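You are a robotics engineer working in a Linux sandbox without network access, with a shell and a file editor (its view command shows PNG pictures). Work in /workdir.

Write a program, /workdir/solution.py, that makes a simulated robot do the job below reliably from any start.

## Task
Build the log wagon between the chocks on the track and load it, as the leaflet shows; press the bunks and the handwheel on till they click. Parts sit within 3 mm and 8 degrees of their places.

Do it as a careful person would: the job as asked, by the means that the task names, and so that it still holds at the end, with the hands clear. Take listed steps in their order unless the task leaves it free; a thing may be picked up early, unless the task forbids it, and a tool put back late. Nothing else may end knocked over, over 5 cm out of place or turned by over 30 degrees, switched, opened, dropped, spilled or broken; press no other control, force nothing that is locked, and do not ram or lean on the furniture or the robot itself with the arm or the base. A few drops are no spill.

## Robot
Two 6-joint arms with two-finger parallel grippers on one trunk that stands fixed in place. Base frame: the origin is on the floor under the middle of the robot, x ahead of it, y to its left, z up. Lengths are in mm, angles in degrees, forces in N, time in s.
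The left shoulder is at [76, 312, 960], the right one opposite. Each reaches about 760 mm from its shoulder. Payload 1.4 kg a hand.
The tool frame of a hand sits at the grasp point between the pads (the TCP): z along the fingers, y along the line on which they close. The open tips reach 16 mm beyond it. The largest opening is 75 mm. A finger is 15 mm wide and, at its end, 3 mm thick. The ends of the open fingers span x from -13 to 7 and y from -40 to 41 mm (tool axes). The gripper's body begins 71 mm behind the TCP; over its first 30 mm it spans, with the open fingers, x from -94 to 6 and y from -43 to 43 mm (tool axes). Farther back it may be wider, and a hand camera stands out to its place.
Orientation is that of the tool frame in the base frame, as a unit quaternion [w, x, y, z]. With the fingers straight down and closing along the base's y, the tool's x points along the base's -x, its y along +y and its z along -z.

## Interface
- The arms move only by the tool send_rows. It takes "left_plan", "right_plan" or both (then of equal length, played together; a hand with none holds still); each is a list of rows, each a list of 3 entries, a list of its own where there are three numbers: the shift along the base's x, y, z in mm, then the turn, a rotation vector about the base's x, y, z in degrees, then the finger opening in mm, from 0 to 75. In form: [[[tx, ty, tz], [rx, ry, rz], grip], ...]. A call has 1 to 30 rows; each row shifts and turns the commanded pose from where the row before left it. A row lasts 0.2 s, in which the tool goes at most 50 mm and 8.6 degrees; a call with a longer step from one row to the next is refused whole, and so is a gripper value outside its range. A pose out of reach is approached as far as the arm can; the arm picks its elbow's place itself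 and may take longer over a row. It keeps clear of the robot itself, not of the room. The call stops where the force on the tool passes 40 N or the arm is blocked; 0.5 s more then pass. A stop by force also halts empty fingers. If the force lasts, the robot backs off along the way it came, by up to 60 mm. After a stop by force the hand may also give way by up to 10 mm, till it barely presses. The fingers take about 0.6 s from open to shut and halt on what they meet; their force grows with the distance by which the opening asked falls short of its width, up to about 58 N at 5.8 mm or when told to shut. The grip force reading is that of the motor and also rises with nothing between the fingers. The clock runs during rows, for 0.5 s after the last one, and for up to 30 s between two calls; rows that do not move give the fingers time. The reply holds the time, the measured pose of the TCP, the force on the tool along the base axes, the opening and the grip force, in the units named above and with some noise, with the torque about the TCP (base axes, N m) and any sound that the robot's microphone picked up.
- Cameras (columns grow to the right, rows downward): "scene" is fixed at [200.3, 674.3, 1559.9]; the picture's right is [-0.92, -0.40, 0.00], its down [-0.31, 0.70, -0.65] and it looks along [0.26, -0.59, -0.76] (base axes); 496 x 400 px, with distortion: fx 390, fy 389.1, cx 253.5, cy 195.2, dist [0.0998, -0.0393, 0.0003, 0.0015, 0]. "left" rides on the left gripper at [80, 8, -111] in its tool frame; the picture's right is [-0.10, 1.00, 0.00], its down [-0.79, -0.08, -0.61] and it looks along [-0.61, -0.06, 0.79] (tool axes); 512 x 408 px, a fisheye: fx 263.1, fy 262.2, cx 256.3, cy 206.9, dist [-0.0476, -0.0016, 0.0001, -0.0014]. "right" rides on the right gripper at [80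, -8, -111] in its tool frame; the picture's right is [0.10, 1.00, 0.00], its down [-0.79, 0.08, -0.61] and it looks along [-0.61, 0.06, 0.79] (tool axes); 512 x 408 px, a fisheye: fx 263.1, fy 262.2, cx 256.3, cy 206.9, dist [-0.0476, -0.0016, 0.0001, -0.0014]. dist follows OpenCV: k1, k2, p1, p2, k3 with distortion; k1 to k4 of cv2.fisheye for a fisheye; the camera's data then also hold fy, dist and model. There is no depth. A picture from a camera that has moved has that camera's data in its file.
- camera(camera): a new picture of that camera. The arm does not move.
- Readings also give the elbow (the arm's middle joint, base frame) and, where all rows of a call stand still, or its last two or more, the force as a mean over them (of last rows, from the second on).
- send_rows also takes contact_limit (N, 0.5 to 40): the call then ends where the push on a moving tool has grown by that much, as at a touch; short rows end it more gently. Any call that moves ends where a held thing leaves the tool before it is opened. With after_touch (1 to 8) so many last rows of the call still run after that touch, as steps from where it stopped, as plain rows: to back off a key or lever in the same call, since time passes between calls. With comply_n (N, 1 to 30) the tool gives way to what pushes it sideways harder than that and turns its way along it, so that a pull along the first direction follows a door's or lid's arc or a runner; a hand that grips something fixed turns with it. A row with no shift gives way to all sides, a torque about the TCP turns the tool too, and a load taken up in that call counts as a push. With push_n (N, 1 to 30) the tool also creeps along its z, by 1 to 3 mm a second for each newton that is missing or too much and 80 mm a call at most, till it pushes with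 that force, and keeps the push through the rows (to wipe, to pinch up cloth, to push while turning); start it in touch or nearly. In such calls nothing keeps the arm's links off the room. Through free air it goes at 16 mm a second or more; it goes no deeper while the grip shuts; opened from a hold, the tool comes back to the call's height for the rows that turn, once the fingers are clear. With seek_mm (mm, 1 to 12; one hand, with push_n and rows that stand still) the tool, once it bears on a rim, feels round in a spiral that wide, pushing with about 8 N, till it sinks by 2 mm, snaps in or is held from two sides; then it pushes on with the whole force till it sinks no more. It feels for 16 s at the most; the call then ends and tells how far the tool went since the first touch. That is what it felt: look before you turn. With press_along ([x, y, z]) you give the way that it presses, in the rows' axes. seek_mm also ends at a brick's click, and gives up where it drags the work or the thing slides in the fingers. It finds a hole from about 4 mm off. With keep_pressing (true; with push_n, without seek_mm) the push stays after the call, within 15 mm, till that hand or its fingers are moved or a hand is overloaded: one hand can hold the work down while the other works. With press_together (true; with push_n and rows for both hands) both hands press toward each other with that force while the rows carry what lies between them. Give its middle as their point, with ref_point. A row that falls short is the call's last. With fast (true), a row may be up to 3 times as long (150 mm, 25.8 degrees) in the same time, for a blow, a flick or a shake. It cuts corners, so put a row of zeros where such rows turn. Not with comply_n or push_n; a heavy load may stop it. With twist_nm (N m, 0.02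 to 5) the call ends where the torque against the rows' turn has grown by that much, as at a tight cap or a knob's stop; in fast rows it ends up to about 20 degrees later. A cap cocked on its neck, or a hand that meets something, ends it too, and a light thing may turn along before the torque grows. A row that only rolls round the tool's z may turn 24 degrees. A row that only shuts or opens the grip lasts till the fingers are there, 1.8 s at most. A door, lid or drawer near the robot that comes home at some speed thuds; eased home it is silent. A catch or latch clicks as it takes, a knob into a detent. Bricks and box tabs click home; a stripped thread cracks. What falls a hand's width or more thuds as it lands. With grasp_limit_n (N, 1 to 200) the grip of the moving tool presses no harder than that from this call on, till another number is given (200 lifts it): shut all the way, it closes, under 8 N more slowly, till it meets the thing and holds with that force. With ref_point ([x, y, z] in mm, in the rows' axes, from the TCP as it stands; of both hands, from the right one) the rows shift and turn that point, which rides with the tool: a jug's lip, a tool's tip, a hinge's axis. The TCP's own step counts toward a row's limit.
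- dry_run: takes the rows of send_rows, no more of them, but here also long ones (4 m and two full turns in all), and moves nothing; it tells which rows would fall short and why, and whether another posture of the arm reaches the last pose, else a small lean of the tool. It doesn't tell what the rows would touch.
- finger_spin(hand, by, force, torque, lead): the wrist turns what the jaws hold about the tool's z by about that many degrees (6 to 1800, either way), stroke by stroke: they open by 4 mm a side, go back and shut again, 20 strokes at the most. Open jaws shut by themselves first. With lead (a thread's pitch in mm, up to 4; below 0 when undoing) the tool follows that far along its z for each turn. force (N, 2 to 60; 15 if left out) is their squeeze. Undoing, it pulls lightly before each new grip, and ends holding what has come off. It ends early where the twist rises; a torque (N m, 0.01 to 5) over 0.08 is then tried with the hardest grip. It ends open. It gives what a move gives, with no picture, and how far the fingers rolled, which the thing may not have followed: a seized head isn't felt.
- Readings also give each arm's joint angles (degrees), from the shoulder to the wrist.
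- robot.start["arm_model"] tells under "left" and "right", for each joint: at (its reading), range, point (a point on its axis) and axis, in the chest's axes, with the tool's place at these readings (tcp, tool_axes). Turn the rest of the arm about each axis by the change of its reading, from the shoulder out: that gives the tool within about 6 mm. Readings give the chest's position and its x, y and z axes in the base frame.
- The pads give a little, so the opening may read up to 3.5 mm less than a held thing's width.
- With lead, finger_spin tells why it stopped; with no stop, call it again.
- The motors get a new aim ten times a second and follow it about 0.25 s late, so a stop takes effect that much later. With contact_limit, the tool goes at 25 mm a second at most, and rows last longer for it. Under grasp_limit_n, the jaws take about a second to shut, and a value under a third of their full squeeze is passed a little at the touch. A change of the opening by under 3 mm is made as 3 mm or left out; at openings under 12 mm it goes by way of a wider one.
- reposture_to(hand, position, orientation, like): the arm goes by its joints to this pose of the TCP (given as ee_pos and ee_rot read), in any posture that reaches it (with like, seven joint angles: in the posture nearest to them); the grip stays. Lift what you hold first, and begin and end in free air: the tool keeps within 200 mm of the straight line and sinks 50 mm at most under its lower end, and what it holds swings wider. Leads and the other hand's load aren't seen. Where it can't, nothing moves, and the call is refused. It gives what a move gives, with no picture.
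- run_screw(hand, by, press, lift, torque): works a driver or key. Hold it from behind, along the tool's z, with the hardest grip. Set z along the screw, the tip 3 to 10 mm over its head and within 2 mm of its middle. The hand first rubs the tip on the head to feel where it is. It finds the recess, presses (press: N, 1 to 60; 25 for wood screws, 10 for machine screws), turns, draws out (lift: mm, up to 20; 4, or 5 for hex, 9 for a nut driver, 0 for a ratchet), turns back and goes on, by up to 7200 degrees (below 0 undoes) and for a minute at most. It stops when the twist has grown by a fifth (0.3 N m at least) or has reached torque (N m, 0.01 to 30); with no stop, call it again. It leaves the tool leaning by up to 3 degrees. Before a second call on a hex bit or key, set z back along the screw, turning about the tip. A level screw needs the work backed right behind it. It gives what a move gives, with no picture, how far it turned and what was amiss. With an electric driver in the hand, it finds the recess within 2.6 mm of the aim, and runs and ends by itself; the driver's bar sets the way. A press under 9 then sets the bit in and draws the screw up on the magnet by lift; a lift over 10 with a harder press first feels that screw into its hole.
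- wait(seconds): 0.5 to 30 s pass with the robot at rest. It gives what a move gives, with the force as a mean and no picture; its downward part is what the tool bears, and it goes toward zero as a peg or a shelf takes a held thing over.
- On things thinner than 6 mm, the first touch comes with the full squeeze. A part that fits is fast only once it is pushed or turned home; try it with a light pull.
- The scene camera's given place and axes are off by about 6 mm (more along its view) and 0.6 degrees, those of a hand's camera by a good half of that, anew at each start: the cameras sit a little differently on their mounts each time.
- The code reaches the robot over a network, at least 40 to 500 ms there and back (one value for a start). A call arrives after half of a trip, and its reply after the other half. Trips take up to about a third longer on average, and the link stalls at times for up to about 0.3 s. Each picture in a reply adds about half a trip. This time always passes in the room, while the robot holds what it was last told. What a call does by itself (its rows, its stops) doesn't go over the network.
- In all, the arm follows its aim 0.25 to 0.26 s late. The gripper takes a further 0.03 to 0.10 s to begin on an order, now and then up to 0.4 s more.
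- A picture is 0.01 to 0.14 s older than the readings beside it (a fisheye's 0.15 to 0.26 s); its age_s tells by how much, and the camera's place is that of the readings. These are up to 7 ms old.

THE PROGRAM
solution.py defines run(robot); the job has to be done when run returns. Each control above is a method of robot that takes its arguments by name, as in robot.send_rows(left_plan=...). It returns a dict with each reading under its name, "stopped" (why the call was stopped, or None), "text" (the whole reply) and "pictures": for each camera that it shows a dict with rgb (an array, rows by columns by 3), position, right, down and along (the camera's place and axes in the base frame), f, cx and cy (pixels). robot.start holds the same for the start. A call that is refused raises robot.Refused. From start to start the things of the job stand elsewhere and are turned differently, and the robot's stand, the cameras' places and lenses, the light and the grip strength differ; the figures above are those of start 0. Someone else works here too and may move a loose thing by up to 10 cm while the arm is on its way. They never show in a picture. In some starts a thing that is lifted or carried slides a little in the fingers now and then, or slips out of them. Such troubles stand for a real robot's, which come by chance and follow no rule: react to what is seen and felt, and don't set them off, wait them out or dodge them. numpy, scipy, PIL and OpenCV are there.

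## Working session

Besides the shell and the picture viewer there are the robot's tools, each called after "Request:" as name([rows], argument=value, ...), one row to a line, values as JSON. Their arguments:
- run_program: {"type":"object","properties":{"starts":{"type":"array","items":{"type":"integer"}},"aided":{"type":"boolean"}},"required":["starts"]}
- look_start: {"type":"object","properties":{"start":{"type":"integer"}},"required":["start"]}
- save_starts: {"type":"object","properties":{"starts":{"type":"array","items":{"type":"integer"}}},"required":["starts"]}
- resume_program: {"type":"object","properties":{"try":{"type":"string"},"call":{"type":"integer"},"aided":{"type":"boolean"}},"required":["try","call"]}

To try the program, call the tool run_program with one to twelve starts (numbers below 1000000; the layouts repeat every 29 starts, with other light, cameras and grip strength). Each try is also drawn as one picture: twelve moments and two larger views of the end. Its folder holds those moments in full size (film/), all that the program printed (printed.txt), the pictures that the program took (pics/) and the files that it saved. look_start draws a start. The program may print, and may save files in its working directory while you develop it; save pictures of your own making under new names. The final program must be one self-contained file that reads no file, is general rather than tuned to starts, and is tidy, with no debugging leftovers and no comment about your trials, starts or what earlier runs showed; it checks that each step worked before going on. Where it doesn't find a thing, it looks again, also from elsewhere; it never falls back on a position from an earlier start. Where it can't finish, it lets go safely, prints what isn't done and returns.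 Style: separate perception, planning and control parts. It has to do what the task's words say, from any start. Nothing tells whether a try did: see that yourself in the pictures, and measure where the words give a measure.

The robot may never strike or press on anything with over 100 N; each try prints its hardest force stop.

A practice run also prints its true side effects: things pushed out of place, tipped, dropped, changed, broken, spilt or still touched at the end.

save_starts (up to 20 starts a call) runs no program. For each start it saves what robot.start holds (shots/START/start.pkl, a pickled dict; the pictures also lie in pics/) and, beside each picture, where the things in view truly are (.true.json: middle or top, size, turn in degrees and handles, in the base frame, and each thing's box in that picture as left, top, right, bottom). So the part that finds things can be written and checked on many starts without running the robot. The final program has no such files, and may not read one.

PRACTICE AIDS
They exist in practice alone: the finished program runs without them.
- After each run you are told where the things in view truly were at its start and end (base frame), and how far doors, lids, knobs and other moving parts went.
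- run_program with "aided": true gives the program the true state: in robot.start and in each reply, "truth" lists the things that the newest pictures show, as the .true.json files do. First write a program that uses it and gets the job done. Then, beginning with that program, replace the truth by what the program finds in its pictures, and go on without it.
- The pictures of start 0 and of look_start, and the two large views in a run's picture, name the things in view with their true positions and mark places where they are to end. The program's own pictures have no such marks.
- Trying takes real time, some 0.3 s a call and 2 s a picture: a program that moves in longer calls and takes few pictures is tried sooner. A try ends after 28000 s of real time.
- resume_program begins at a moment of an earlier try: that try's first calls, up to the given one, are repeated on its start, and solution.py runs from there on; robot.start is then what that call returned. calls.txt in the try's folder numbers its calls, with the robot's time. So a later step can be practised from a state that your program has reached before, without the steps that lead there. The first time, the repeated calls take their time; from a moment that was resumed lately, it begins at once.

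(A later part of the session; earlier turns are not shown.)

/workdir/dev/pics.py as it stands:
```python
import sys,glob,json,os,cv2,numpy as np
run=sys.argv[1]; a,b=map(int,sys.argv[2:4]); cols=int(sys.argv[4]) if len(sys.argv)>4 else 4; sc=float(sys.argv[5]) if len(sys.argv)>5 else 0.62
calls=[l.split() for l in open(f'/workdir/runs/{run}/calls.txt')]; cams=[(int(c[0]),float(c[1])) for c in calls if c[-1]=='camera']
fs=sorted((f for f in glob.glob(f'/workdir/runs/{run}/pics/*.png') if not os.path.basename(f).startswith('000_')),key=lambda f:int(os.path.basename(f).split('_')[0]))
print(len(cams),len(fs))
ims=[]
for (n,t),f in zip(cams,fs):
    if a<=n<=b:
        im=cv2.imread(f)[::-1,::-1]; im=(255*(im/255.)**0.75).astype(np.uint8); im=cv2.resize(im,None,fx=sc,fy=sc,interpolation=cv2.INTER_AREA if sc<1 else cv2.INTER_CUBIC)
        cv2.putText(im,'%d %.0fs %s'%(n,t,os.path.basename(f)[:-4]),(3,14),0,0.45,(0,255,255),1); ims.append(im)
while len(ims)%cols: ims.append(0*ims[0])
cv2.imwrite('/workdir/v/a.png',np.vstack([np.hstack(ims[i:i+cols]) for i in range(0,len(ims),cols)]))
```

View /workdir/v/a.png

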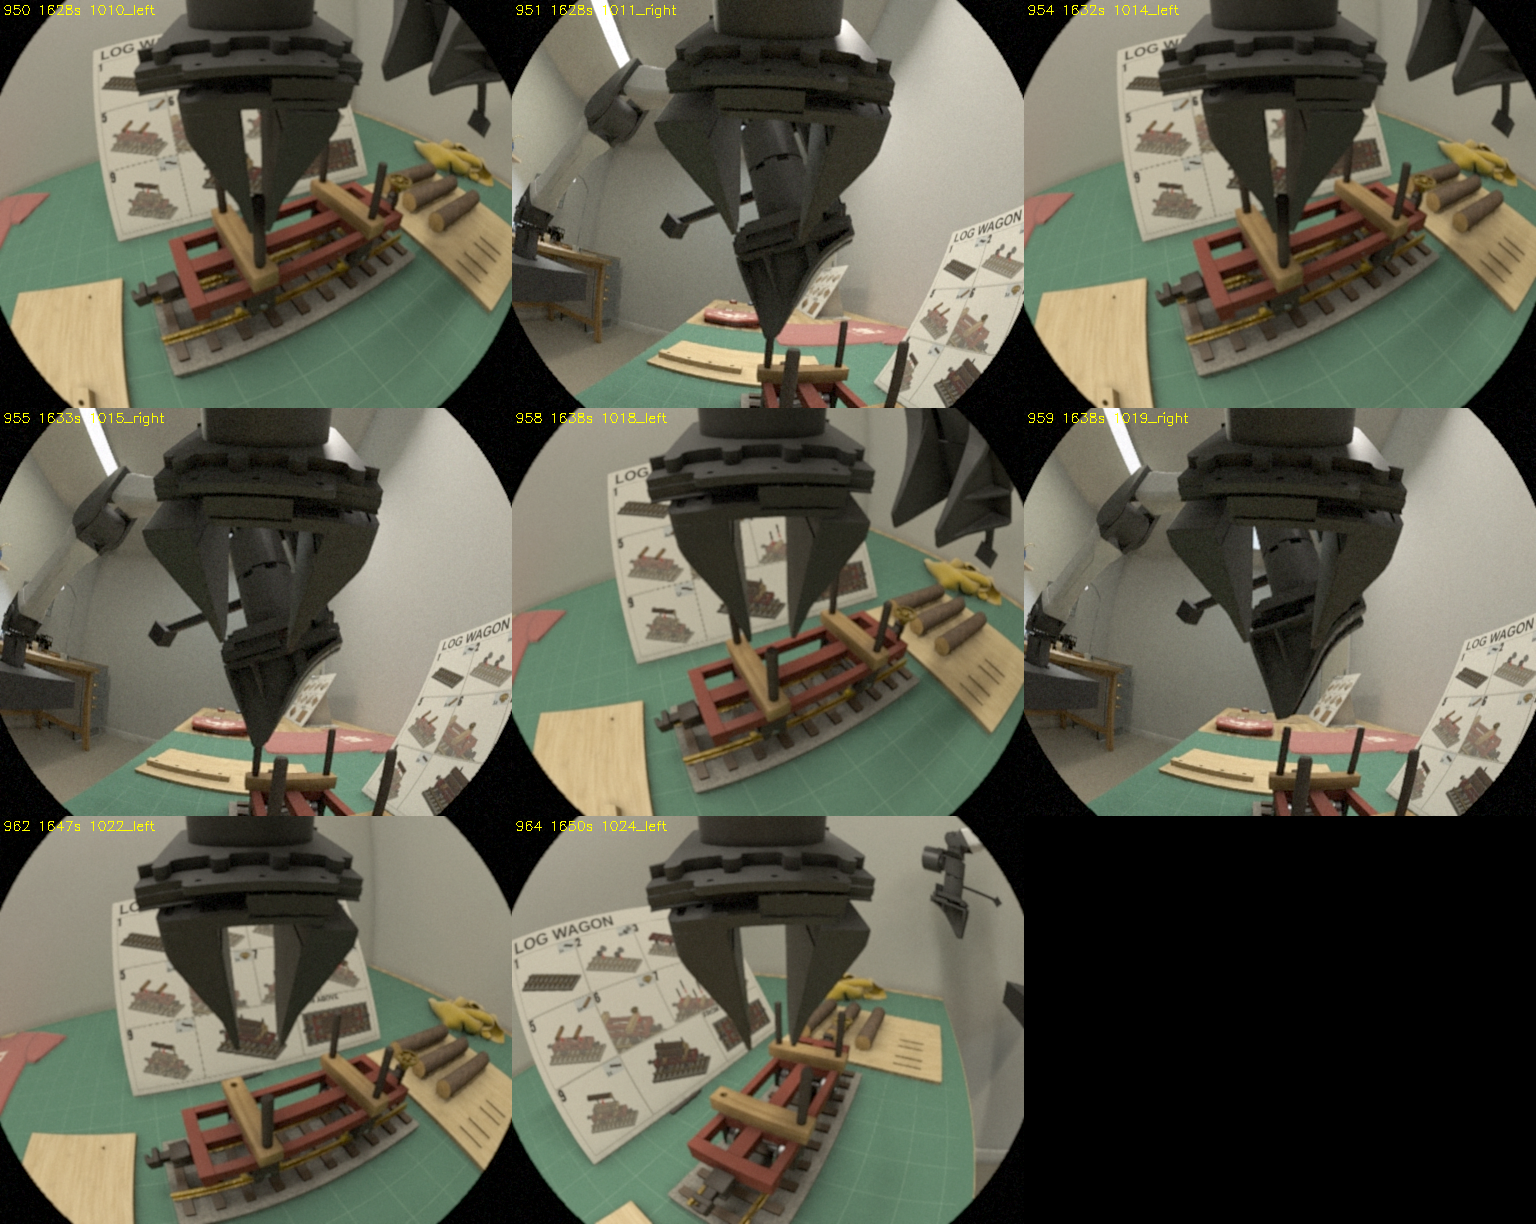

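```bash
cd /workdir; cat src/50_hand.py
```

```text
# ======================================================================================================
# Control: driving one arm
# ======================================================================================================

class Trouble(Exception):
    """A step did not work."""


class Link:
    """The robot, with its latest readings. A stop sets the aims of both hands to where they are."""

    def __init__(self, robot):
        self.robot, self.reading, self.hands = robot, robot.start, []
        self.clicks, self.popped = 0, False

    def call(self, name, **arguments):
        try:
            reply = getattr(self.robot, name)(**arguments)
        except self.robot.Refused as refusal:
            raise Trouble(f"{name} was refused: {refusal}") from refusal
        if "left_ee_pos" in reply:
            self.reading = reply
        for hand in self.hands if reply.get("stopped") else ():
            hand.forget_aim()
        heard = reply["text"].partition("heard:")[2].partition("\n")[0]
        self.clicks += "snap" in heard or "click" in heard
        self.popped |= "pop" in heard
        return reply


class Hand:
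    """Moves an arm to true poses.

    A joint follows its motor with some play, and the motor trails its aim by its friction, so each joint
    is led by both. The aims are kept with a slow offset in them; a quicker one fades as the arm moves.
    Under a load the motors give way, by so many degrees to the newton metre."""

    PLAY = np.array([0.15, 0.055, 0.0, 0.0, 0.11, 0.06])
    TRAIL = np.array([0.08, 0.28, 0.13, 0.58, 0.6, 0.58])
    GIVE = np.array([0.2, 0.19, 0.19, 4.9, 5.0, 5.0])

    def __init__(self, link, side):
        self.link, self.side = link, side
        self.arm = Arm(link.reading, side)
        self.kinematics, self.calibration = self.arm.kinematics, self.arm.calibration
        self.forget_aim()
        self.last_joints = self.motors
        self.asked_opening = min(self.opening, 75.0)
        self.held, self.carrier = None, None
        picture = link.reading["pictures"][side]
        self.lens, self.mount_support = Lens(picture), 0.4
        self.nominal_mount = self.calibration.mount = inverse(self.read) @ View(picture, self.lens, self.opening).pose

    @property
    def motors(self):
        return self.kinematics.solve(read_pose(self.link.reading, self.side))

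    @property
    def joints(self):
        motors = self.motors
        self.last_joints = np.clip(self.last_joints, motors - self.PLAY, motors + self.PLAY)
        return self.last_joints

    @property
    def read(self):
        return self.kinematics.forward(self.joints)

    @property
    def tool(self):
        return self.calibration.tool(self.read)

    pose = tool

    @property
    def solids(self):
        return self.arm.solids(self.posture, self.opening)

    @property
    def load(self):
        return None if self.held is None else apply(self.held.own, self.held.kind.shape.skin)

    @property
    def posture(self):
        return self.arm.solve(self.tool)

    @property
    def opening(self):
        return self.link.reading[self.side + "_opening"]

    @property
    def grips(self):
        """Whether the fingers are shut on something."""
        return self.asked_opening == 0 and self.opening > 1.5

    @property
    def force(self):
        return np.array(self.link.reading[self.side + "_wrist_force"])

    def joints_for(self, tool):
        return self.kinematics.solve(self.calibration.reading_for(tool))

    def rows(self, aims):
        """Rows that take the commanded pose through these joint angles."""
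        poses, rows = self.kinematics.forward(np.array([self.aim, *aims])), []
        for a, b in zip(poses, poses[1:]):
            count = int((np.array(gap(a, b)) / (45, 8.2)).max()) + 1
            step = difference(b, a) / count
            rows += [[step[:3].tolist(), np.degrees(step[3:]).tolist(), self.asked_opening]] * count
        return rows

    def send(self, rows, **options):
        return self.link.call("send_rows", **{self.side + "_plan": rows}, **options)

    def move(self, rows):
        reply = self.send(rows)
        if reply["stopped"] or "out of reach" in reply["text"]:
            self.forget_aim()
            raise Trouble(f"the {self.side} arm was stopped: {reply['stopped'] or 'out of reach'}")

    def still(self, count=1):
        return [[[0.0] * 3, [0.0] * 3, self.asked_opening]] * count

    def forget_aim(self):
        self.aim, self.wander, self.strain = self.motors, np.zeros(6), np.zeros(6)

    def follow(self, path, learn=True):
        """Leads the joints through a list of angles. Where the arm turns out to bear on something, it goes back."""
        path, before, first_motors, slack = np.array(path), self.joints, self.motors, self.PLAY + self.TRAIL
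        lead, aims = np.clip(self.aim + self.wander - before, -slack, slack), []
        for q, step in zip(path, np.diff(path, axis=0, prepend=before[None])):
            share = np.clip(np.abs(step) / (0.3 * slack), 0, 1)
            lead = share * np.sign(step) * slack + (1 - share) * lead
            aims.append(q + lead)
        points = self.kinematics.forward(np.array([self.aim + self.wander, *aims]))[:, :3, 3]
        length = np.linalg.norm(np.diff(points, axis=0), axis=1).sum()
        self.wander = self.wander * np.exp(-length / 9)
        aims = self.kinematics.within(aims - self.wander)
        rows = self.rows(aims) + self.still()
        for first in range(0, len(rows), 30):
            self.move(rows[first:first + 30])
        self.aim = aims[-1]
        for q in path:
            self.last_joints = np.where(np.abs(q - path[-1]) > 1.5 * slack, q, self.last_joints)
        if learn and np.linalg.norm(self.force) > 16 and gap(self.read, self.kinematics.forward(path[-1]))[0] > 7:
            self.follow([*path[-2::-1], before], learn=False)
            raise Trouble(f"the {self.side} arm has met something")
        if learn:
            self._learn_aim(first_motors, lead, length)

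    def _learn_aim(self, before, lead, length):
        """A motor that has moved tells where its aim lies; one that stuck, that it lies near."""
        now, believed = self.motors, self.aim + self.wander
        slid = (np.abs(now - before) > 0.04) & ((length < 30) | (np.abs(lead) > 0.8 * self.TRAIL))
        way = np.sign(now - before if length < 30 else lead)
        surprise = np.where(slid, now + way * self.TRAIL, np.clip(believed, now - self.TRAIL, now + self.TRAIL)) - believed
        size = gap(self.kinematics.forward(believed + surprise), self.kinematics.forward(believed))[0]
        lasting = max(np.interp(length, (20, 150), (0.15, 0.6)), np.interp(size, (2, 6), (0.15, 0.8)))
        self.aim = self.aim + lasting * surprise
        self.wander = self.wander + (1 - lasting) * np.array([0.6, 0.3, 0.6, 0.1, 0, 0]) * surprise

    def swing(self, route):
        """Goes through true postures by the joints, gently when it carries something."""
        q, stride = self.posture, (14, 5) if self.held else (32, 6.2)
        error = self.joints - q
        final = self.joints_for(self.arm.forward(route[-1])) - route[-1]
        path = []
        for goal in route:
            count = int(np.abs(goal - q).max() / 6) + 1
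            while np.abs(goal - q).max() > 0.01:
                leg = np.linspace(q, goal, count + 1)
                poses = self.kinematics.forward(leg)
                if (np.array([gap(a, b) for a, b in zip(poses, poses[1:])]) < stride).all():
                    path += list(leg[1:])
                    break
                count += 1 + count // 5
            q = goal
        if len(path) > 1:
            path.insert(-1, 0.7 * path[-1] + 0.3 * path[-2])
        if path:
            self.follow(np.array(path) + np.linspace(error, final, len(path) + 1)[1:])

    def line(self, tool, step=12.0, learn=True):
        """Goes straight to a true pose, if that is within reach."""
        wanted = self.calibration.reading_for(tool)
        short, lean = gap(self.kinematics.forward(self.kinematics.within(self.kinematics.solve(wanted))), wanted)
        if short > 3 or lean > 6:
            raise Trouble(f"the {self.side} arm does not reach there")
        self.towards(tool, step, learn)

    def towards(self, tool, step, learn):
        """Goes as straight and as near to a true pose as the joints allow."""
        first, last = self.read, self.calibration.reading_for(tool)
        length, angle = gap(last, first)
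        count = int(max(length / step, angle / 4)) + 1
        poses = [nudged(first, difference(last, first) * (k + 1) / count) for k in range(count)]
        self.follow(self.kinematics.solve(np.array(poses)), learn)

    def rise(self, height):
        """Goes up from what it has touched: straight up, but for open fingers, which slide out along their pads."""
        self.towards(shifted(self.tool, height * (way_out(self.tool) if self.asked_opening else EZ)), 6, learn=False)

    def shift(self, step):
        """Shifts the commanded pose, with no lead."""
        aim = self.kinematics.within(self.kinematics.solve(shifted(self.kinematics.forward(self.aim), step)))
        self.move(self.rows([aim]) + self.still())
        self.aim = aim
        if "leant on" in self.link.reading["text"]:
            raise Trouble(f"the {self.side} arm leans on something")

    def bear(self, point, force):
        """Presses straight down with a point of the tool, by leading each joint as far as it gives under that force."""
        tool, points, axes = self.kinematics.chain(self.motors)
        strain = -force * self.GIVE * np.cross(axes, apply(tool, point) - points)[:, 2] / 1000
        count = 2 + int(np.abs(strain - self.strain).max() / 2)
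        aims = self.kinematics.clipped(self.aim + np.linspace(0, strain - self.strain, count + 1)[1:])
        self.move(self.rows(aims) + self.still(2))
        self.aim, self.strain = aims[-1], self.strain + aims[-1] - self.aim

    def feel_in(self):
        """Feels round with what it holds till that sinks in, and takes the strain off again."""
        self.send(self.still(3), push_n=10, press_along=[0, 0, -1], seek_mm=3)
        self.send(self.still(10), push_n=1.5, press_along=[0, 0, -1])
        self.forget_aim()

    def steer(self, aside):
        """A small step of the command that takes a point of the tool towards a level shift."""
        out = (self.tool[:3, 3] - self.arm.base) * [1, 1, 0]
        sweep = np.radians(np.cross(self.kinematics.axes[0], out))
        swing = aside @ unit(sweep)
        idle = np.sign(swing) * self.PLAY[0] - (self.motors - self.joints)[0]
        return 0.45 * aside / max(np.linalg.norm(aside) / 2.5, 1) + 0.6 * idle * sweep * (abs(swing) > 0.35)

    def glide(self, point, goal, pace=1.0, push=4.0):
        """Comes down steadily until a point of the tool is at the goal's height, steering it to the goal.

        Gives the height left, if the hand bears hard on something, is pushed aside, or stays up though led lower by push."""
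        *aside, height = apply(self.tool, point) - goal
        led, leeway = height, np.hypot(*aside) + 3.5
        while height > 0.3 and np.hypot(*aside) < leeway and self.force[2] < 12:
            step = min(pace, height + 0.3)
            self.shift(self.steer(-np.r_[aside, 0]) - step * EZ)
            *aside, height = apply(self.tool, point) - goal
            led = min(led - step + 0.08, height)
            if height - led >= push + 5 * (self.force[2] < 1.5):
                break
        return height

    def set_opening(self, opening):
        self.asked_opening = float(np.clip(opening, 0, 75))
        self.send(self.still(2))
        return self.opening
```

```bash
cd /workdir; awk '$2>1300 && $2<2400 && $4=="camera" {printf "%s:%d ", $1, $2}' runs/081_start260/calls.txt; echo; grep -n "def wagon_places" -A32 src/*.py | cut -c1-170
```

```text
668:1306 671:1311 686:1334 687:1334 691:1345 694:1349 698:1354 700:1357 704:1373 705:1373 707:1377 708:1378 721:1394 722:1395 726:1401 727:1401 730:1406 731:1407 735:1420 738:1424 744:1431 746:1434 750:1452 751:1453 753:1456 754:1457 768:1475 769:1475 775:1483 776:1484 779:1489 780:1490 784:1503 787:1508 792:1514 794:1516 798:1533 799:1533 801:1537 802:1538 814:1553 815:1554 816:1555 817:1556 820:1561 821:1561 824:1576 826:1580 828:1586 831:1597 833:1601 835:1607 838:1624 840:1628 842:1634 845:1645 847:1649 849:1656 851:1669 853:1675 855:1680 857:1687 859:1698 861:1704 863:1710 865:1715 867:1720 870:1739 872:1744 874:1749 876:1754 879:1763 881:1767 883:1772 885:1776 888:1796 890:1800 893:1808 895:1814 898:1840 900:1846 902:1853 904:1857 906:1861 908:1867 911:1877 913:1880 916:1904 918:1909 920:1913 922:1917 924:1922 926:1926 928:1939 930:1945 932:1951 934:1956 936:1968 938:1973 940:1979 942:1984 944:1991 946:1994 948:1998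 951:2017 953:2021 955:2025 957:2030 959:2035 961:2040 963:2044 965:2048 967:2060 969:2066 971:2071 973:2076 975:2086 977:2092 979:2097 981:2101 983:2105 985:2108 988:2127 990:2131 992:2136 994:2141 997:2150 999:2154 1001:2160 1003:2165 1005:2180 1007:2184 1009:2189 1011:2194 1013:2210 1015:2215 1017:2221 1019:2226 1022:2236 1024:2240 1027:2250 1029:2253 1033:2274 1036:2279 1041:2285 1043:2287 1046:2300 1047:2300 1049:2304 1050:2304 1058:2315 1059:2315 1062:2320 1063:2321 1080:2343 1081:2343 1084:2347 1085:2348 1088:2353 1089:2353 1094:2370 1097:2374 1103:2382 1105:2385 1108:2392 1110:2396 
src/20_parts.py:287:def wagon_places(track):
src/20_parts.py-288-    """The places of the leaflet's steps, in their order; x runs along the track to the right, y away from the robot."""
src/20_parts.py-289-    ground, ends, rows = place_of(track), {"left": -1, "right": 1}, {"far": 1, "near": -1}
src/20_parts.py-290-    wheelsets = [Place(f"{end} wheelset", WHEELSET, ground, pose((s * AXLE_X, 0, AXLE_Z))) for end, s in ends.items()]
src/20_parts.py-291-    frame = Place("frame", FRAME, ground, pose((0, 0, AXLE_Z - SEAT_Z)))
src/20_parts.py-292-    couplers = [Place(f"{end} coupler", COUPLER, frame, flat_pose(s * 125.5, 0, 22, 90 - 90 * s), (0.25 * s, 0, 0))
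src/20_parts.py-293-                for end, s in ends.items()]
src/20_parts.py-294-    bunks = [Place(f"{end} bunk", BUNK, frame, pose((s * AXLE_X, 0, DECK_Z))) for end, s in ends.items()]
src/20_parts.py-295-    handwheel = Place("handwheel", HANDWHEEL, frame, pose((*STAFF, 64)))
src/20_parts.py-296-    stakes = [Place(f"{row} stake of the {bunk.name}", STAKE, bunk, pose((0, 35 * s, 4.3)))
src/20_parts.py-297-              for row, s in rows.items() for bunk in bunks[::-1]]
src/20_parts.py-298-    logs = [Place(f"{row} log", LOG, frame, pose((0, 15.4 * s, 70)), (0, -0.35 * s, 0), 48) for row, s in rows.items()]
src/20_parts.py-299-    logs.append(Place("top log", LOG, frame, pose((0, 0, 95.7))))
src/20_parts.py-300-    return [*wheelsets, frame, *couplers, *bunks, handwheel, *stakes, *logs]
```

```bash
cd /workdir; python dev/pics.py 081_start260 784 829 5 0.6; sed -n 808,824p runs/081_start260/calls.txt
```

```text
505 505
808 1546.9 s send_rows
809 1548.2 s send_rows
810 1549.5 s send_rows
811 1550.7 s send_rows
812 1551.9 s send_rows
813 1553.2 s send_rows
814 1553.5 s camera
815 1554.1 s camera
816 1555.7 s camera
817 1556.2 s camera
818 1559.0 s send_rows
819 1561.0 s send_rows
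820 1561.4 s camera
821 1561.9 s camera
822 1569.8 s send_rows
823 1576.6 s send_rows
824 1576.9 s camera
```

View /workdir/v/a.png

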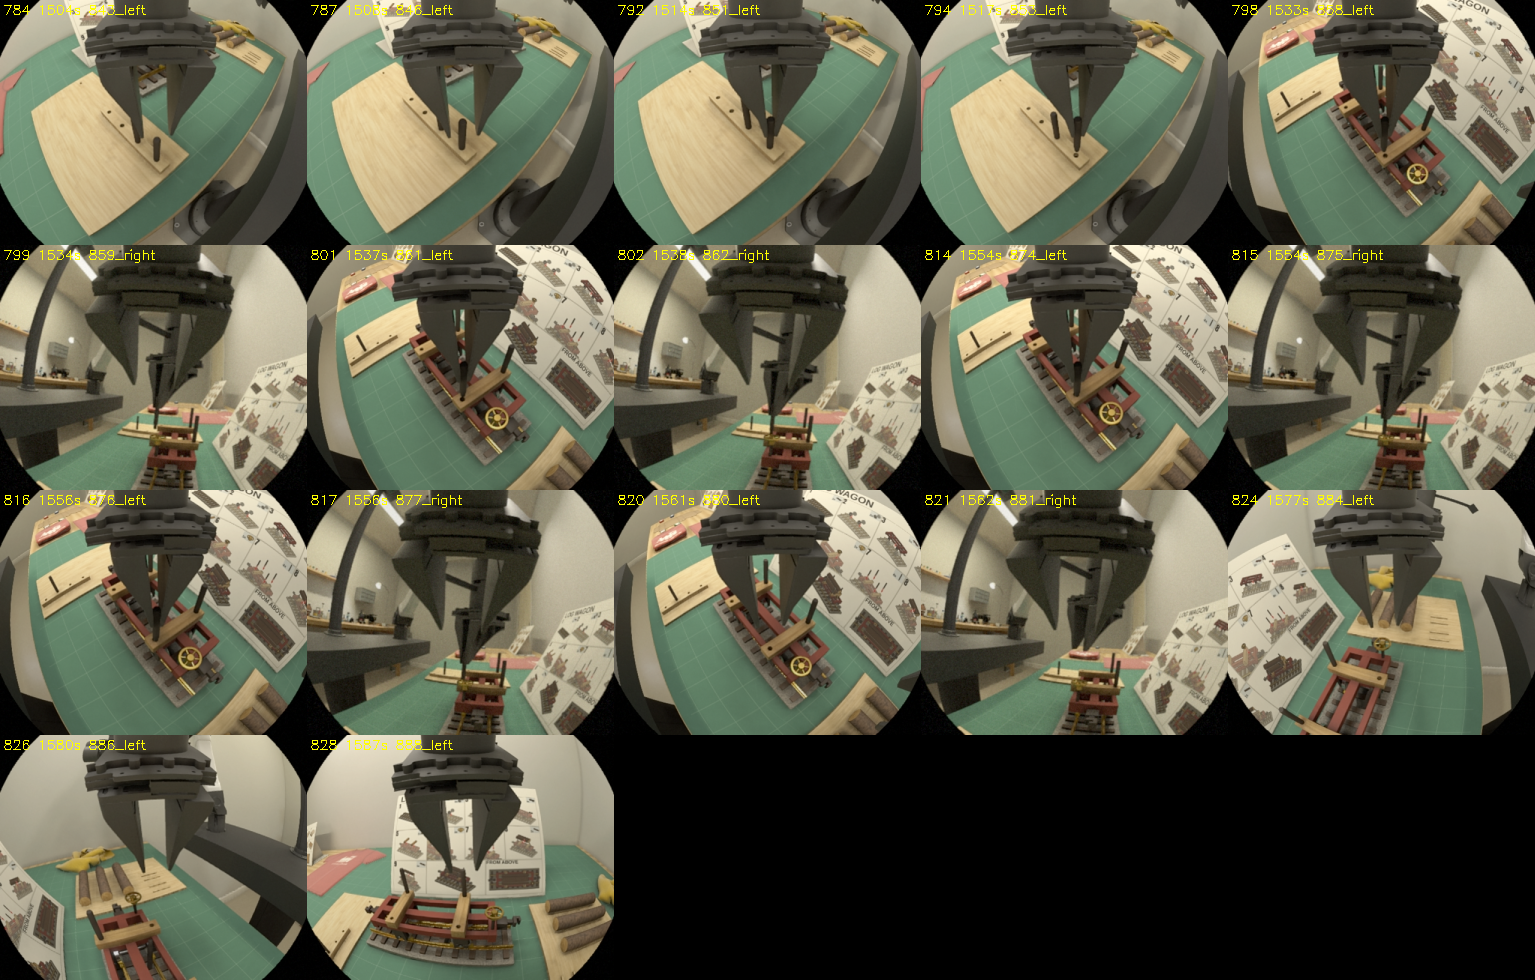

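```bash
cd /workdir; cat > dev/zoom.py <<'E'
import sys,cv2,numpy as np
# zoom.py RUN scale cols name:x:y:half ...   (coordinates in the turned picture)
run=sys.argv[1]; sc=float(sys.argv[2]); cols=int(sys.argv[3]); ims=[]
for a in sys.argv[4:]:
    n,x,y,h=a.split(':'); x,y,h=int(x),int(y),int(h)
    im=cv2.imread(f'/workdir/runs/{run}/pics/{n}.png')[::-1,::-1]; im=(255*(im/255.)**0.6).astype(np.uint8)
    im=cv2.copyMakeBorder(im,h,h,h,h,0)[y:y+2*h,x:x+2*h]; im=cv2.resize(im,None,fx=sc,fy=sc,interpolation=cv2.INTER_CUBIC)
    cv2.putText(im,n,(3,14),0,0.5,(0,255,255),1); ims.append(im)
while len(ims)%cols: ims.append(0*ims[0])
cv2.imwrite('/workdir/v/a.png',np.vstack([np.hstack(ims[i:i+cols]) for i in range(0,len(ims),cols)]))
E
python dev/zoom.py 081_start260 3.2 4 858_left:258:240:60 861_left:258:240:60 874_left:258:240:60 880_left:258:250:60 859_right:270:300:60 862_right:270:300:60 875_right:270:300:60 881_right:270:300:60
```

```text
(no output)
```

View /workdir/v/a.png

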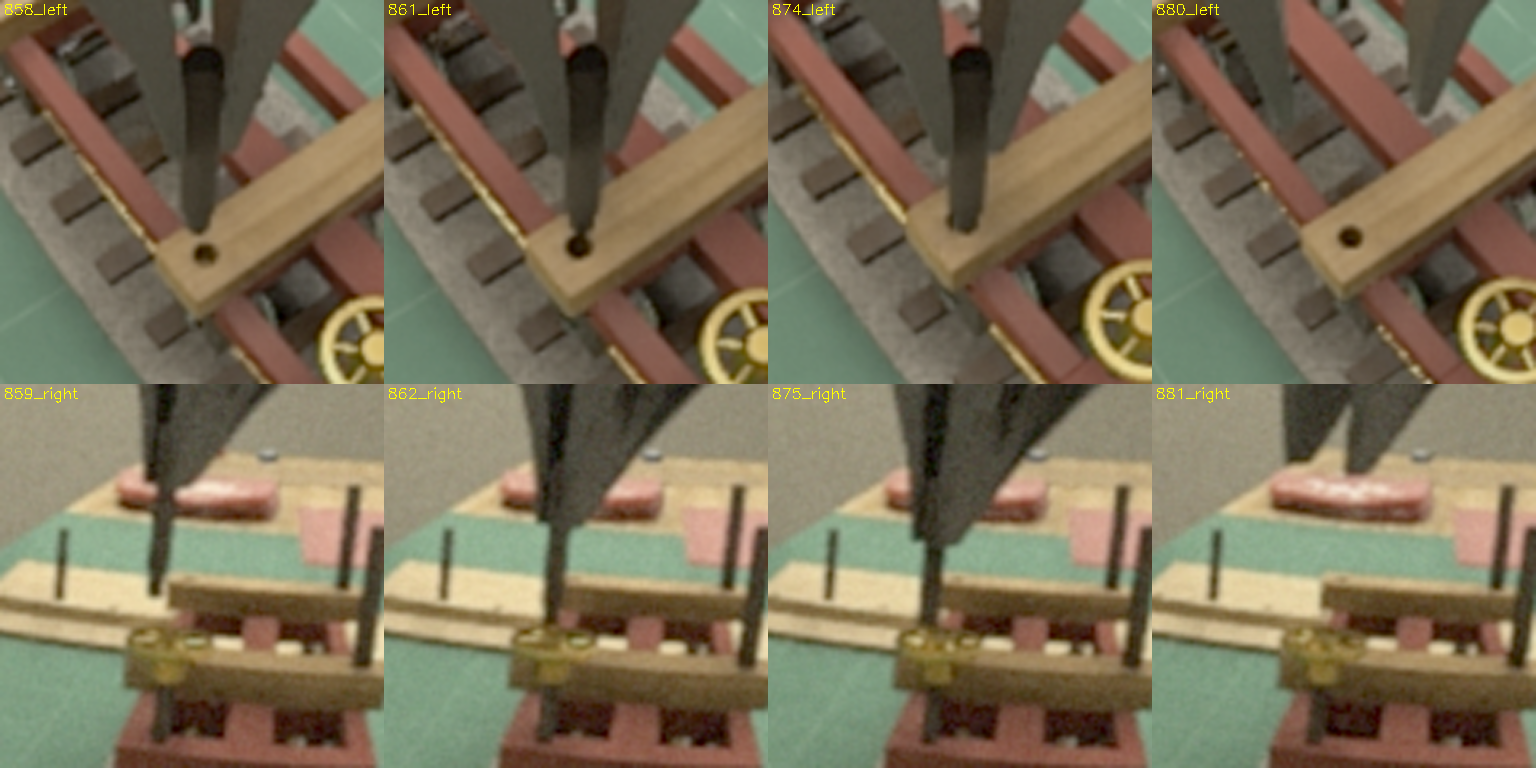

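```bash
cd /workdir; cat src/24_scene.py; cat src/15_fit.py
```

```text
# ======================================================================================================
# Perception: what is known of the room
# ======================================================================================================

FIXED = (0.15, 0.15, 0.15, 0.05, 0.05, 0.05)
RESTING = (3, 3, 0.7, 1.5, 1.5, 6)
SEATED = (1.0, 1.0, 0.5, 0.5, 0.5, 1.0)
GRASPED = (0.8, 0.8, 0.4, 1.5, 1.0, 3)
IN_HAND = (0.25, 0.4, 0.7, 1.0, 0.8, 1.0)
SLID = (1.5, 0.5, 5, 2, 10, 2)
LET_GO = (2.5, 2.5, 2, 4, 4, 5)
LAID = (2.0, 2.5, 0.4, 0.4, 0.4, 1.5)
PUSHED = (5, 5, 0.7, 1.5, 1.5, 14)
NEAREST_X = 245.0


def staying(first, prior):
    """A merit for fits that slightly favours those near a first pose."""
    return lambda fit: fit.support - min(0.002 * difference(fit.pose, first) @ prior @ difference(fit.pose, first), 0.05)


class Scene:
    """The things, the latest views of them, and the parts of the room that the arms keep out of."""

    def __init__(self):
        self.things, self.views, self.origin = [], collections.deque(maxlen=16), None
        self.mat, self.headroom, self.wall = np.zeros((0, 3)), 108.0, -440.0

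    @property
    def room(self):
        return self.table + self.walls

    @property
    def table(self):
        """The table, with headroom above it while there are things on it that have not been found."""
        return box((150, 1500), (-1200, 1200), (600, MAT_Z + self.headroom))

    @property
    def walls(self):
        """The wall to the right, and all that may hold a leaflet not yet found."""
        wall = box((-500, 1500), (-1500, self.wall), (0, 1800))
        return wall if self.of(LEAFLET) else wall + box((570, 1500), (-300, 330), (600, 1050))

    def of(self, *kinds):
        return [thing for thing in self.things if thing.kind in kinds]

    def solids(self, *but):
        """The solids of all things but these and what rides on them."""
        return union(thing.solids for thing in self.things if not any(thing.rides_on(other) for other in but))

    def riders(self, part):
        """The solids of what rides on a part."""
        return union(thing.solids for thing in self.things if thing is not part and thing.rides_on(part))

    def screens(self, thing):
        return union(other.solids for other in self.things if other is not thing).near(thing.centre, 240)

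    def shows(self, thing, views):
        """Whether one of the views shows a fair part of a thing."""
        return any(len(visible_lines(thing.kind.shape, thing.pose, view, self.screens(thing))[0]) > 15 for view in views)

    def bare_mat(self, xs, ys):
        """A grid of spots about the track's middle, and which of them the views show as bare mat."""
        x, y = self.of(TRACK)[0].pose[:2, 3]
        grid = np.stack(np.meshgrid(x + xs, y + ys, [MAT_Z]), -1)[:, :, 0]
        return grid, evidence(list(self.views), grid.reshape(-1, 3), "mat")[0].reshape(grid.shape[:2]) > 0.3

    def map_wall(self):
        """The wall stands just beyond where the mat is last seen."""
        grid, bare = self.bare_mat(np.arange(-220, 200, 10), np.arange(-900, -300, 5))
        self.wall = grid[bare.mean(1) > 0.15, 0, 1].min(initial=self.wall + 12) - 12

    def map_mat(self):
        """Notes the spots before the track round which the views show bare mat, but for those too near the trunk."""
        grid, bare = self.bare_mat(np.arange(-300, -50, 10), np.arange(-220, 221, 10))
        margins = ndimage.distance_transform_edt(np.pad(ndimage.binary_closing(bare), 1))[1:-1, 1:-1]
        self.mat = grid[(margins >= 4) & (grid[..., 0] > NEAREST_X)]

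    def taken(self, part):
        """Where no bit of a part may be set down: among the other things, and near the table's edge."""
        return self.solids(part) + box((0, self.mat[:, 0].min(initial=1500) - 44), both_ways(1200), (600, 1000))

    def free_spots(self, part, count=7):
        """Some spots of bare mat, well apart from all things but this one."""
        room = self.solids(part).distance(self.mat)
        spots = self.mat[room > min(0.6 * room.max(initial=0), 0.5 * part.kind.radius + 35)]
        return [spots.mean(0)[:2], *thinned(spots, count - 1)[:, :2]] if len(spots) else []

    def pick_square(self, view):
        """Moves a view by whole squares of the mat's grid, which all look alike, to where it fits the track."""
        def merit(step):
            fits = (fit_shape(TRACK.shape, shifted(track.pose, -step), [view], spread_prior(RESTING)) for track in self.of(TRACK))
            return sum(fit.support + 0.3 * paint_score(TRACK, fit.pose, [view]) for fit in fits) - 0.04 * step.any()

        view.pose = shifted(view.pose, max(GRID * np.array(list(itertools.product((0, -1, 1), (0, -1, 1), [0]))), key=merit))

    def adjust(self, priors, views):
        """Fits the things and the views together, with the help of the landmarks that the views show."""
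        landmarks = [thing for thing in self.of(*LANDMARKS)
                     if min(thing.solids.distance(np.array([view.pose[:3, 3] for view in views]))) < 260]
        priors = {thing: spread_prior(FIXED) for thing in landmarks} | priors
        if priors:
            adjust(priors, views, {thing: self.screens(thing) for thing in priors})

    def follow(self, thing, views, spread, expected=()):
        """The best fit of a thing near where it was, and the prior that holds it there.

        Where it may be expected, it is taken to be unless that fits worse."""
        if spread is IN_HAND:
            return self.follow_held(thing, views)
        prior, screens, first = spread_prior(spread), self.screens(thing), thing.pose
        loose = np.array(spread) * [1, 1, 1, *[np.pi / 180] * 3] * (np.array(spread) >= [2, 2, 2, 4, 4, 4])
        guesses = [first, *slides(thing.kind, first, (0.1, 0.2, 0.35) if thing.kind is LOG and loose.any() else ())]
        guesses += [nudged(first, size * step) for step in np.diag(loose) if step.any() for size in (-2.5, -1, 1, 2.5)]
        fit = best_fit(thing.kind.shape, guesses, views, prior, screens, staying(first, prior), first)
        if len(expected) and (loose.any() or fit.support < 0.75):
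            other = best_fit(thing.kind.shape, expected, views, spread_prior(SEATED), screens, lambda fit: fit.support)
            if other.support > fit.support - 0.08 * loose.any():
                return other, spread_prior(SEATED)
        return fit, prior

    def take_along(self, place):
        """Moves the landmark under a place along with the part that has left it, if the views bear that out."""
        landmark, part, kept = place.below.part, place.part, place.part.pose
        along = part.kind.nearest(kept, place.over()) @ inverse(place.own)
        guess = flat_pose(*along[:2, 3], landmark.pose[2, 3], yaw_of(along))
        landmark.pose = self.follow(landmark, best_views(self.views, part.centre), FIXED, [guess])[0].pose
        part.pose = kept

    def roll_along(self, place):
        """A frame well out of its place puts its wheelsets in doubt; if it stands as high as there, they have rolled along."""
        ahead, _, above = place.miss(place.part)[0]
        for wheelset in self.of(WHEELSET) if abs(ahead) > 10 or above < -4 else ():
            wheelset.doubted = True
            if abs(above) < 4:
                wheelset.pose = place.part.pose @ inverse(place.over()) @ wheelset.pose

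    def follow_held(self, thing, views):
        """As follow. A thing is taken to keep its place in the fingers unless it fits clearly better slid or swung."""
        tool, first, screens = thing.carrier.tool, thing.pose, self.screens(thing)
        closing, up, pad = tool[:3, 1], way_out(tool), pose(apply(tool, PAD))
        grip = pose(pad[:3, 3] - first[:3, 3], np.array([np.cross(closing, up), closing, up]).T)
        firm, loose = spread_prior(IN_HAND, grip), spread_prior(SLID, grip)
        kept = fit_shape(thing.kind.shape, first, views, firm, screens=screens)
        if kept.support > 0.8:
            return kept, firm
        swung = [pad @ spun(closing, angle) @ inverse(pad) @ first for angle in (0, -5, 5, -12, 12, -25, 25)]
        guesses = [shifted(t, -drop * up) for t in swung for drop in (0, 4, 9)]
        guesses += [shifted(first, grip[:3, :3] @ step) for step in ((-3, 0, 0), (3, 0, 0), (0, 0, 3), (0, 0, 7))]
        slid = best_fit(thing.kind.shape, guesses, views, loose, screens, staying(first, loose), first)
        return (slid, firm) if slid.support > kept.support + 0.07 else (kept, firm)
# ======================================================================================================
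# Perception: fitting shapes to the edges in pictures
# ======================================================================================================

REACHES = (5, 4, 3, 2, 1.5, 1.5)


def sample(image, pixels):
    """The image's values at an array of pixels that has two dimensions."""
    pixels = pixels.astype(np.float32)
    return cv2.remap(image, pixels[..., 0], pixels[..., 1], cv2.INTER_LINEAR, borderMode=cv2.BORDER_REPLICATE)


def in_picture(view, points, tangents):
    """Pixels and unit normals of lines in the picture, and which of them the picture shows."""
    pixels = view.project(points)
    normals = unit(view.project(points + 0.5 * tangents) - pixels)[:, ::-1] * [-1, 1]
    return pixels, normals, view.shows(pixels)


def nearest_edges(view, pixels, normals, reach):
    """How far along each normal the likeliest edge lies (px), and how clear it is (0 to 1)."""
    offsets = np.arange(-reach - 1, reach + 1.01, 0.5)
    line = pixels[:, None] + offsets[:, None] * normals[:, None]
    side = normals[:, None, ::-1] * [-1, 1]
    profile = sum(sample(view.tone, line + k * side) for k in (-1, 0, 1)) / 3
    slope = np.linalg.norm(profile[:, 2:] - profile[:, :-2], axis=2)
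    strength = slope / (0.03 * profile[:, 1:-1].mean(2) + view.noise)
    offsets, middle = offsets[2:-2], slope[:, 1:-1]
    peak = (middle >= slope[:, :-2]) & (middle > slope[:, 2:])
    merit = peak * np.sqrt(strength[:, 1:-1]) * np.exp(-(offsets / reach) ** 2)
    best, rows = merit.argmax(1), np.arange(len(pixels))
    a, b, c = slope[rows, best], slope[rows, best + 1], slope[rows, best + 2]
    fine = 0.25 * (a - c) / np.minimum(a - 2 * b + c, -1e-6)
    clear = np.clip((strength[rows, best + 1] - 0.7) / 1.8, 0, 1) * (merit[rows, best] > 0)
    return offsets[best] + np.clip(fine, -0.3, 0.3), clear


def pixel_jacobian(view, points, pixels, normals, pivot):
    """How far lines move along their normals (px) when their points are nudged about the pivot."""
    moved = view.project(points[:, None] + 0.1 * np.eye(3)) - pixels[:, None]
    gradient = (moved * normals[:, None]).sum(2) / 0.1
    return np.c_[gradient, np.cross(points - pivot, gradient)]


def visible_lines(shape, t, view, screens=Solids()):
    """The lines of a shape at pose t that the view shows: points, pixels and normals."""
    eye = view.pose[:3, 3]
    points, tangents = shape.outline(apply(inverse(t), eye))
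    points, tangents = apply(t, points), tangents @ t[:3, :3].T
    pixels, normals, shown = in_picture(view, points, tangents)
    if not isinstance(shape, Fingers):
        shown &= ~view.fingers_hide(points)
        shown[shown] = ~(view.screens + screens).hides(points[shown], eye, skin=-0.4)
    return points[shown], pixels[shown], normals[shown]


def spread_prior(spread, about_pose=np.eye(4)):
    """Information matrix from standard deviations (mm, degrees) along and about the axes of a pose."""
    weights = 1 / (np.array(spread, float) * [1, 1, 1, *[np.pi / 180] * 3]) ** 2
    lever = np.eye(6)
    lever[:3, 3:] = np.cross(about_pose[:3, 3], np.eye(3))
    local = np.kron(np.eye(2), about_pose[:3, :3].T) @ lever
    return local.T @ np.diag(weights) @ local


class Fit:
    """A fitted pose, with the share of the shape's lines that the pictures bear out."""

    def __init__(self, t, share=0.0):
        self.pose, self.support, self.merit = t, share, share


def edge_terms(shape, t, view, reach, screens):
    """For each visible line: how it moves with the shape, how far off its edge lies, and how clear that is."""
    points, pixels, normals = visible_lines(shape, t, view, screens)
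    if not len(points):
        return np.zeros((0, 6)), np.zeros(0), np.zeros(0)
    jac = pixel_jacobian(view, points, pixels, normals, t[:3, 3])
    if not isinstance(shape, Fingers) and np.ptp(shape.hull, axis=0).max() < 160:
        # The size of a small thing in a picture is too unsure to tell how far it is.
        sight = unit(points.mean(0) - view.pose[:3, 3])
        jac -= np.outer(jac[:, :3] @ sight, np.r_[sight, np.cross(points.mean(0) - t[:3, 3], sight)])
    return jac, *nearest_edges(view, pixels, normals, reach)


def support(jac, offset, clear, step):
    return (clear * np.exp(-((offset - jac @ step) / 0.8) ** 2)).sum() / (len(offset) + 5)


def robust_step(jac, offset, clear, reach, prior, pull):
    """The step that brings the lines onto their edges, the information gained, and the lines' support."""
    step = np.zeros(len(prior))
    for width in (reach, 0.5 * reach, 0.3 * reach):
        weight = clear / (1 + ((offset - jac @ step) / width) ** 2) ** 2
        information = jac.T @ (jac * weight[:, None])
        step = np.linalg.solve(information + prior, jac.T @ (weight * offset) + pull)
    return step, information, support(jac, offset, clear, step)


def fit_shape(shape, t, views, prior, reaches=REACHES, screens=Solids(), anchor=None):
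    """Moves the shape onto the edges of the views, held by the prior at the anchor (or where it began)."""
    anchor, share = t if anchor is None else anchor, 0.0
    for reach in reaches:
        jac, offset, clear = map(np.concatenate, zip(*(edge_terms(shape, t, view, reach, screens) for view in views)))
        if len(offset) < 8:
            return Fit(t)
        step, _, share = robust_step(jac, offset, clear, reach, prior, prior @ difference(anchor, t))
        t = nudged(t, step)
    return Fit(t, share)


def best_fit(shape, guesses, views, prior, screens, merit, anchor=None):
    """The fit of most merit that starts from one of the guesses."""
    fits = sorted((fit_shape(shape, guess, views[:3], prior, (5, 4, 3, 2), screens, anchor) for guess in guesses), key=merit)
    return max((fit_shape(shape, fit.pose, views, prior, (3, 2, 1.5), screens, anchor) for fit in fits[-3:]), key=merit)


def adjust(priors, views, screens):
    """Moves things and cameras together until the things' lines lie on the pictures' edges.

    priors tells for each thing how firmly it is held to its place on its carrier, which may be a view or
    another of the things. The views get their new poses and covariances."""
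    nodes = [*views, *priors]
    part = {node: slice(6 * k, 6 * k + 6) for k, node in enumerate(nodes)}
    prior = linalg.block_diag(*(np.linalg.inv(view.covariance) for view in views), *priors.values())
    anchors = {view: view.pose for view in views} | {thing: thing.own for thing in priors}

    def motion(node, point):
        """How the unknowns move what rides with a node, as a nudge about a point."""
        matrix = np.zeros((6, len(prior)))
        while node is not None:
            if node in part:
                matrix[:, part[node]] = np.eye(6)
                matrix[:3, part[node]][:, 3:] = np.cross(point - node.pose[:3, 3], np.eye(3))
            node = getattr(node, "carrier", None)
        return matrix

    for reach in REACHES:
        terms = []
        for thing, view in itertools.product(priors, views):
            t = thing.pose
            jac, offset, clear = edge_terms(thing.kind.shape, t, view, reach, screens[thing])
            terms.append((jac @ (motion(thing, t[:3, 3]) - motion(view, t[:3, 3])), offset, clear))
        pull = np.concatenate([difference(node.pose @ inverse(getattr(node, "own", node.pose)) @ anchors[node], node.pose)
                               for node in nodes])
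        step, information, _ = robust_step(*map(np.concatenate, zip(*terms)), reach, prior, prior @ pull)
        for node in nodes:
            node.pose = nudged(node.pose, step[part[node]])
    covariance = np.linalg.inv(information + prior)
    for view in views:
        own = np.linalg.inv(view.covariance)
        view.covariance = combined(own, np.linalg.inv(covariance[part[view], part[view]]) - own)
```

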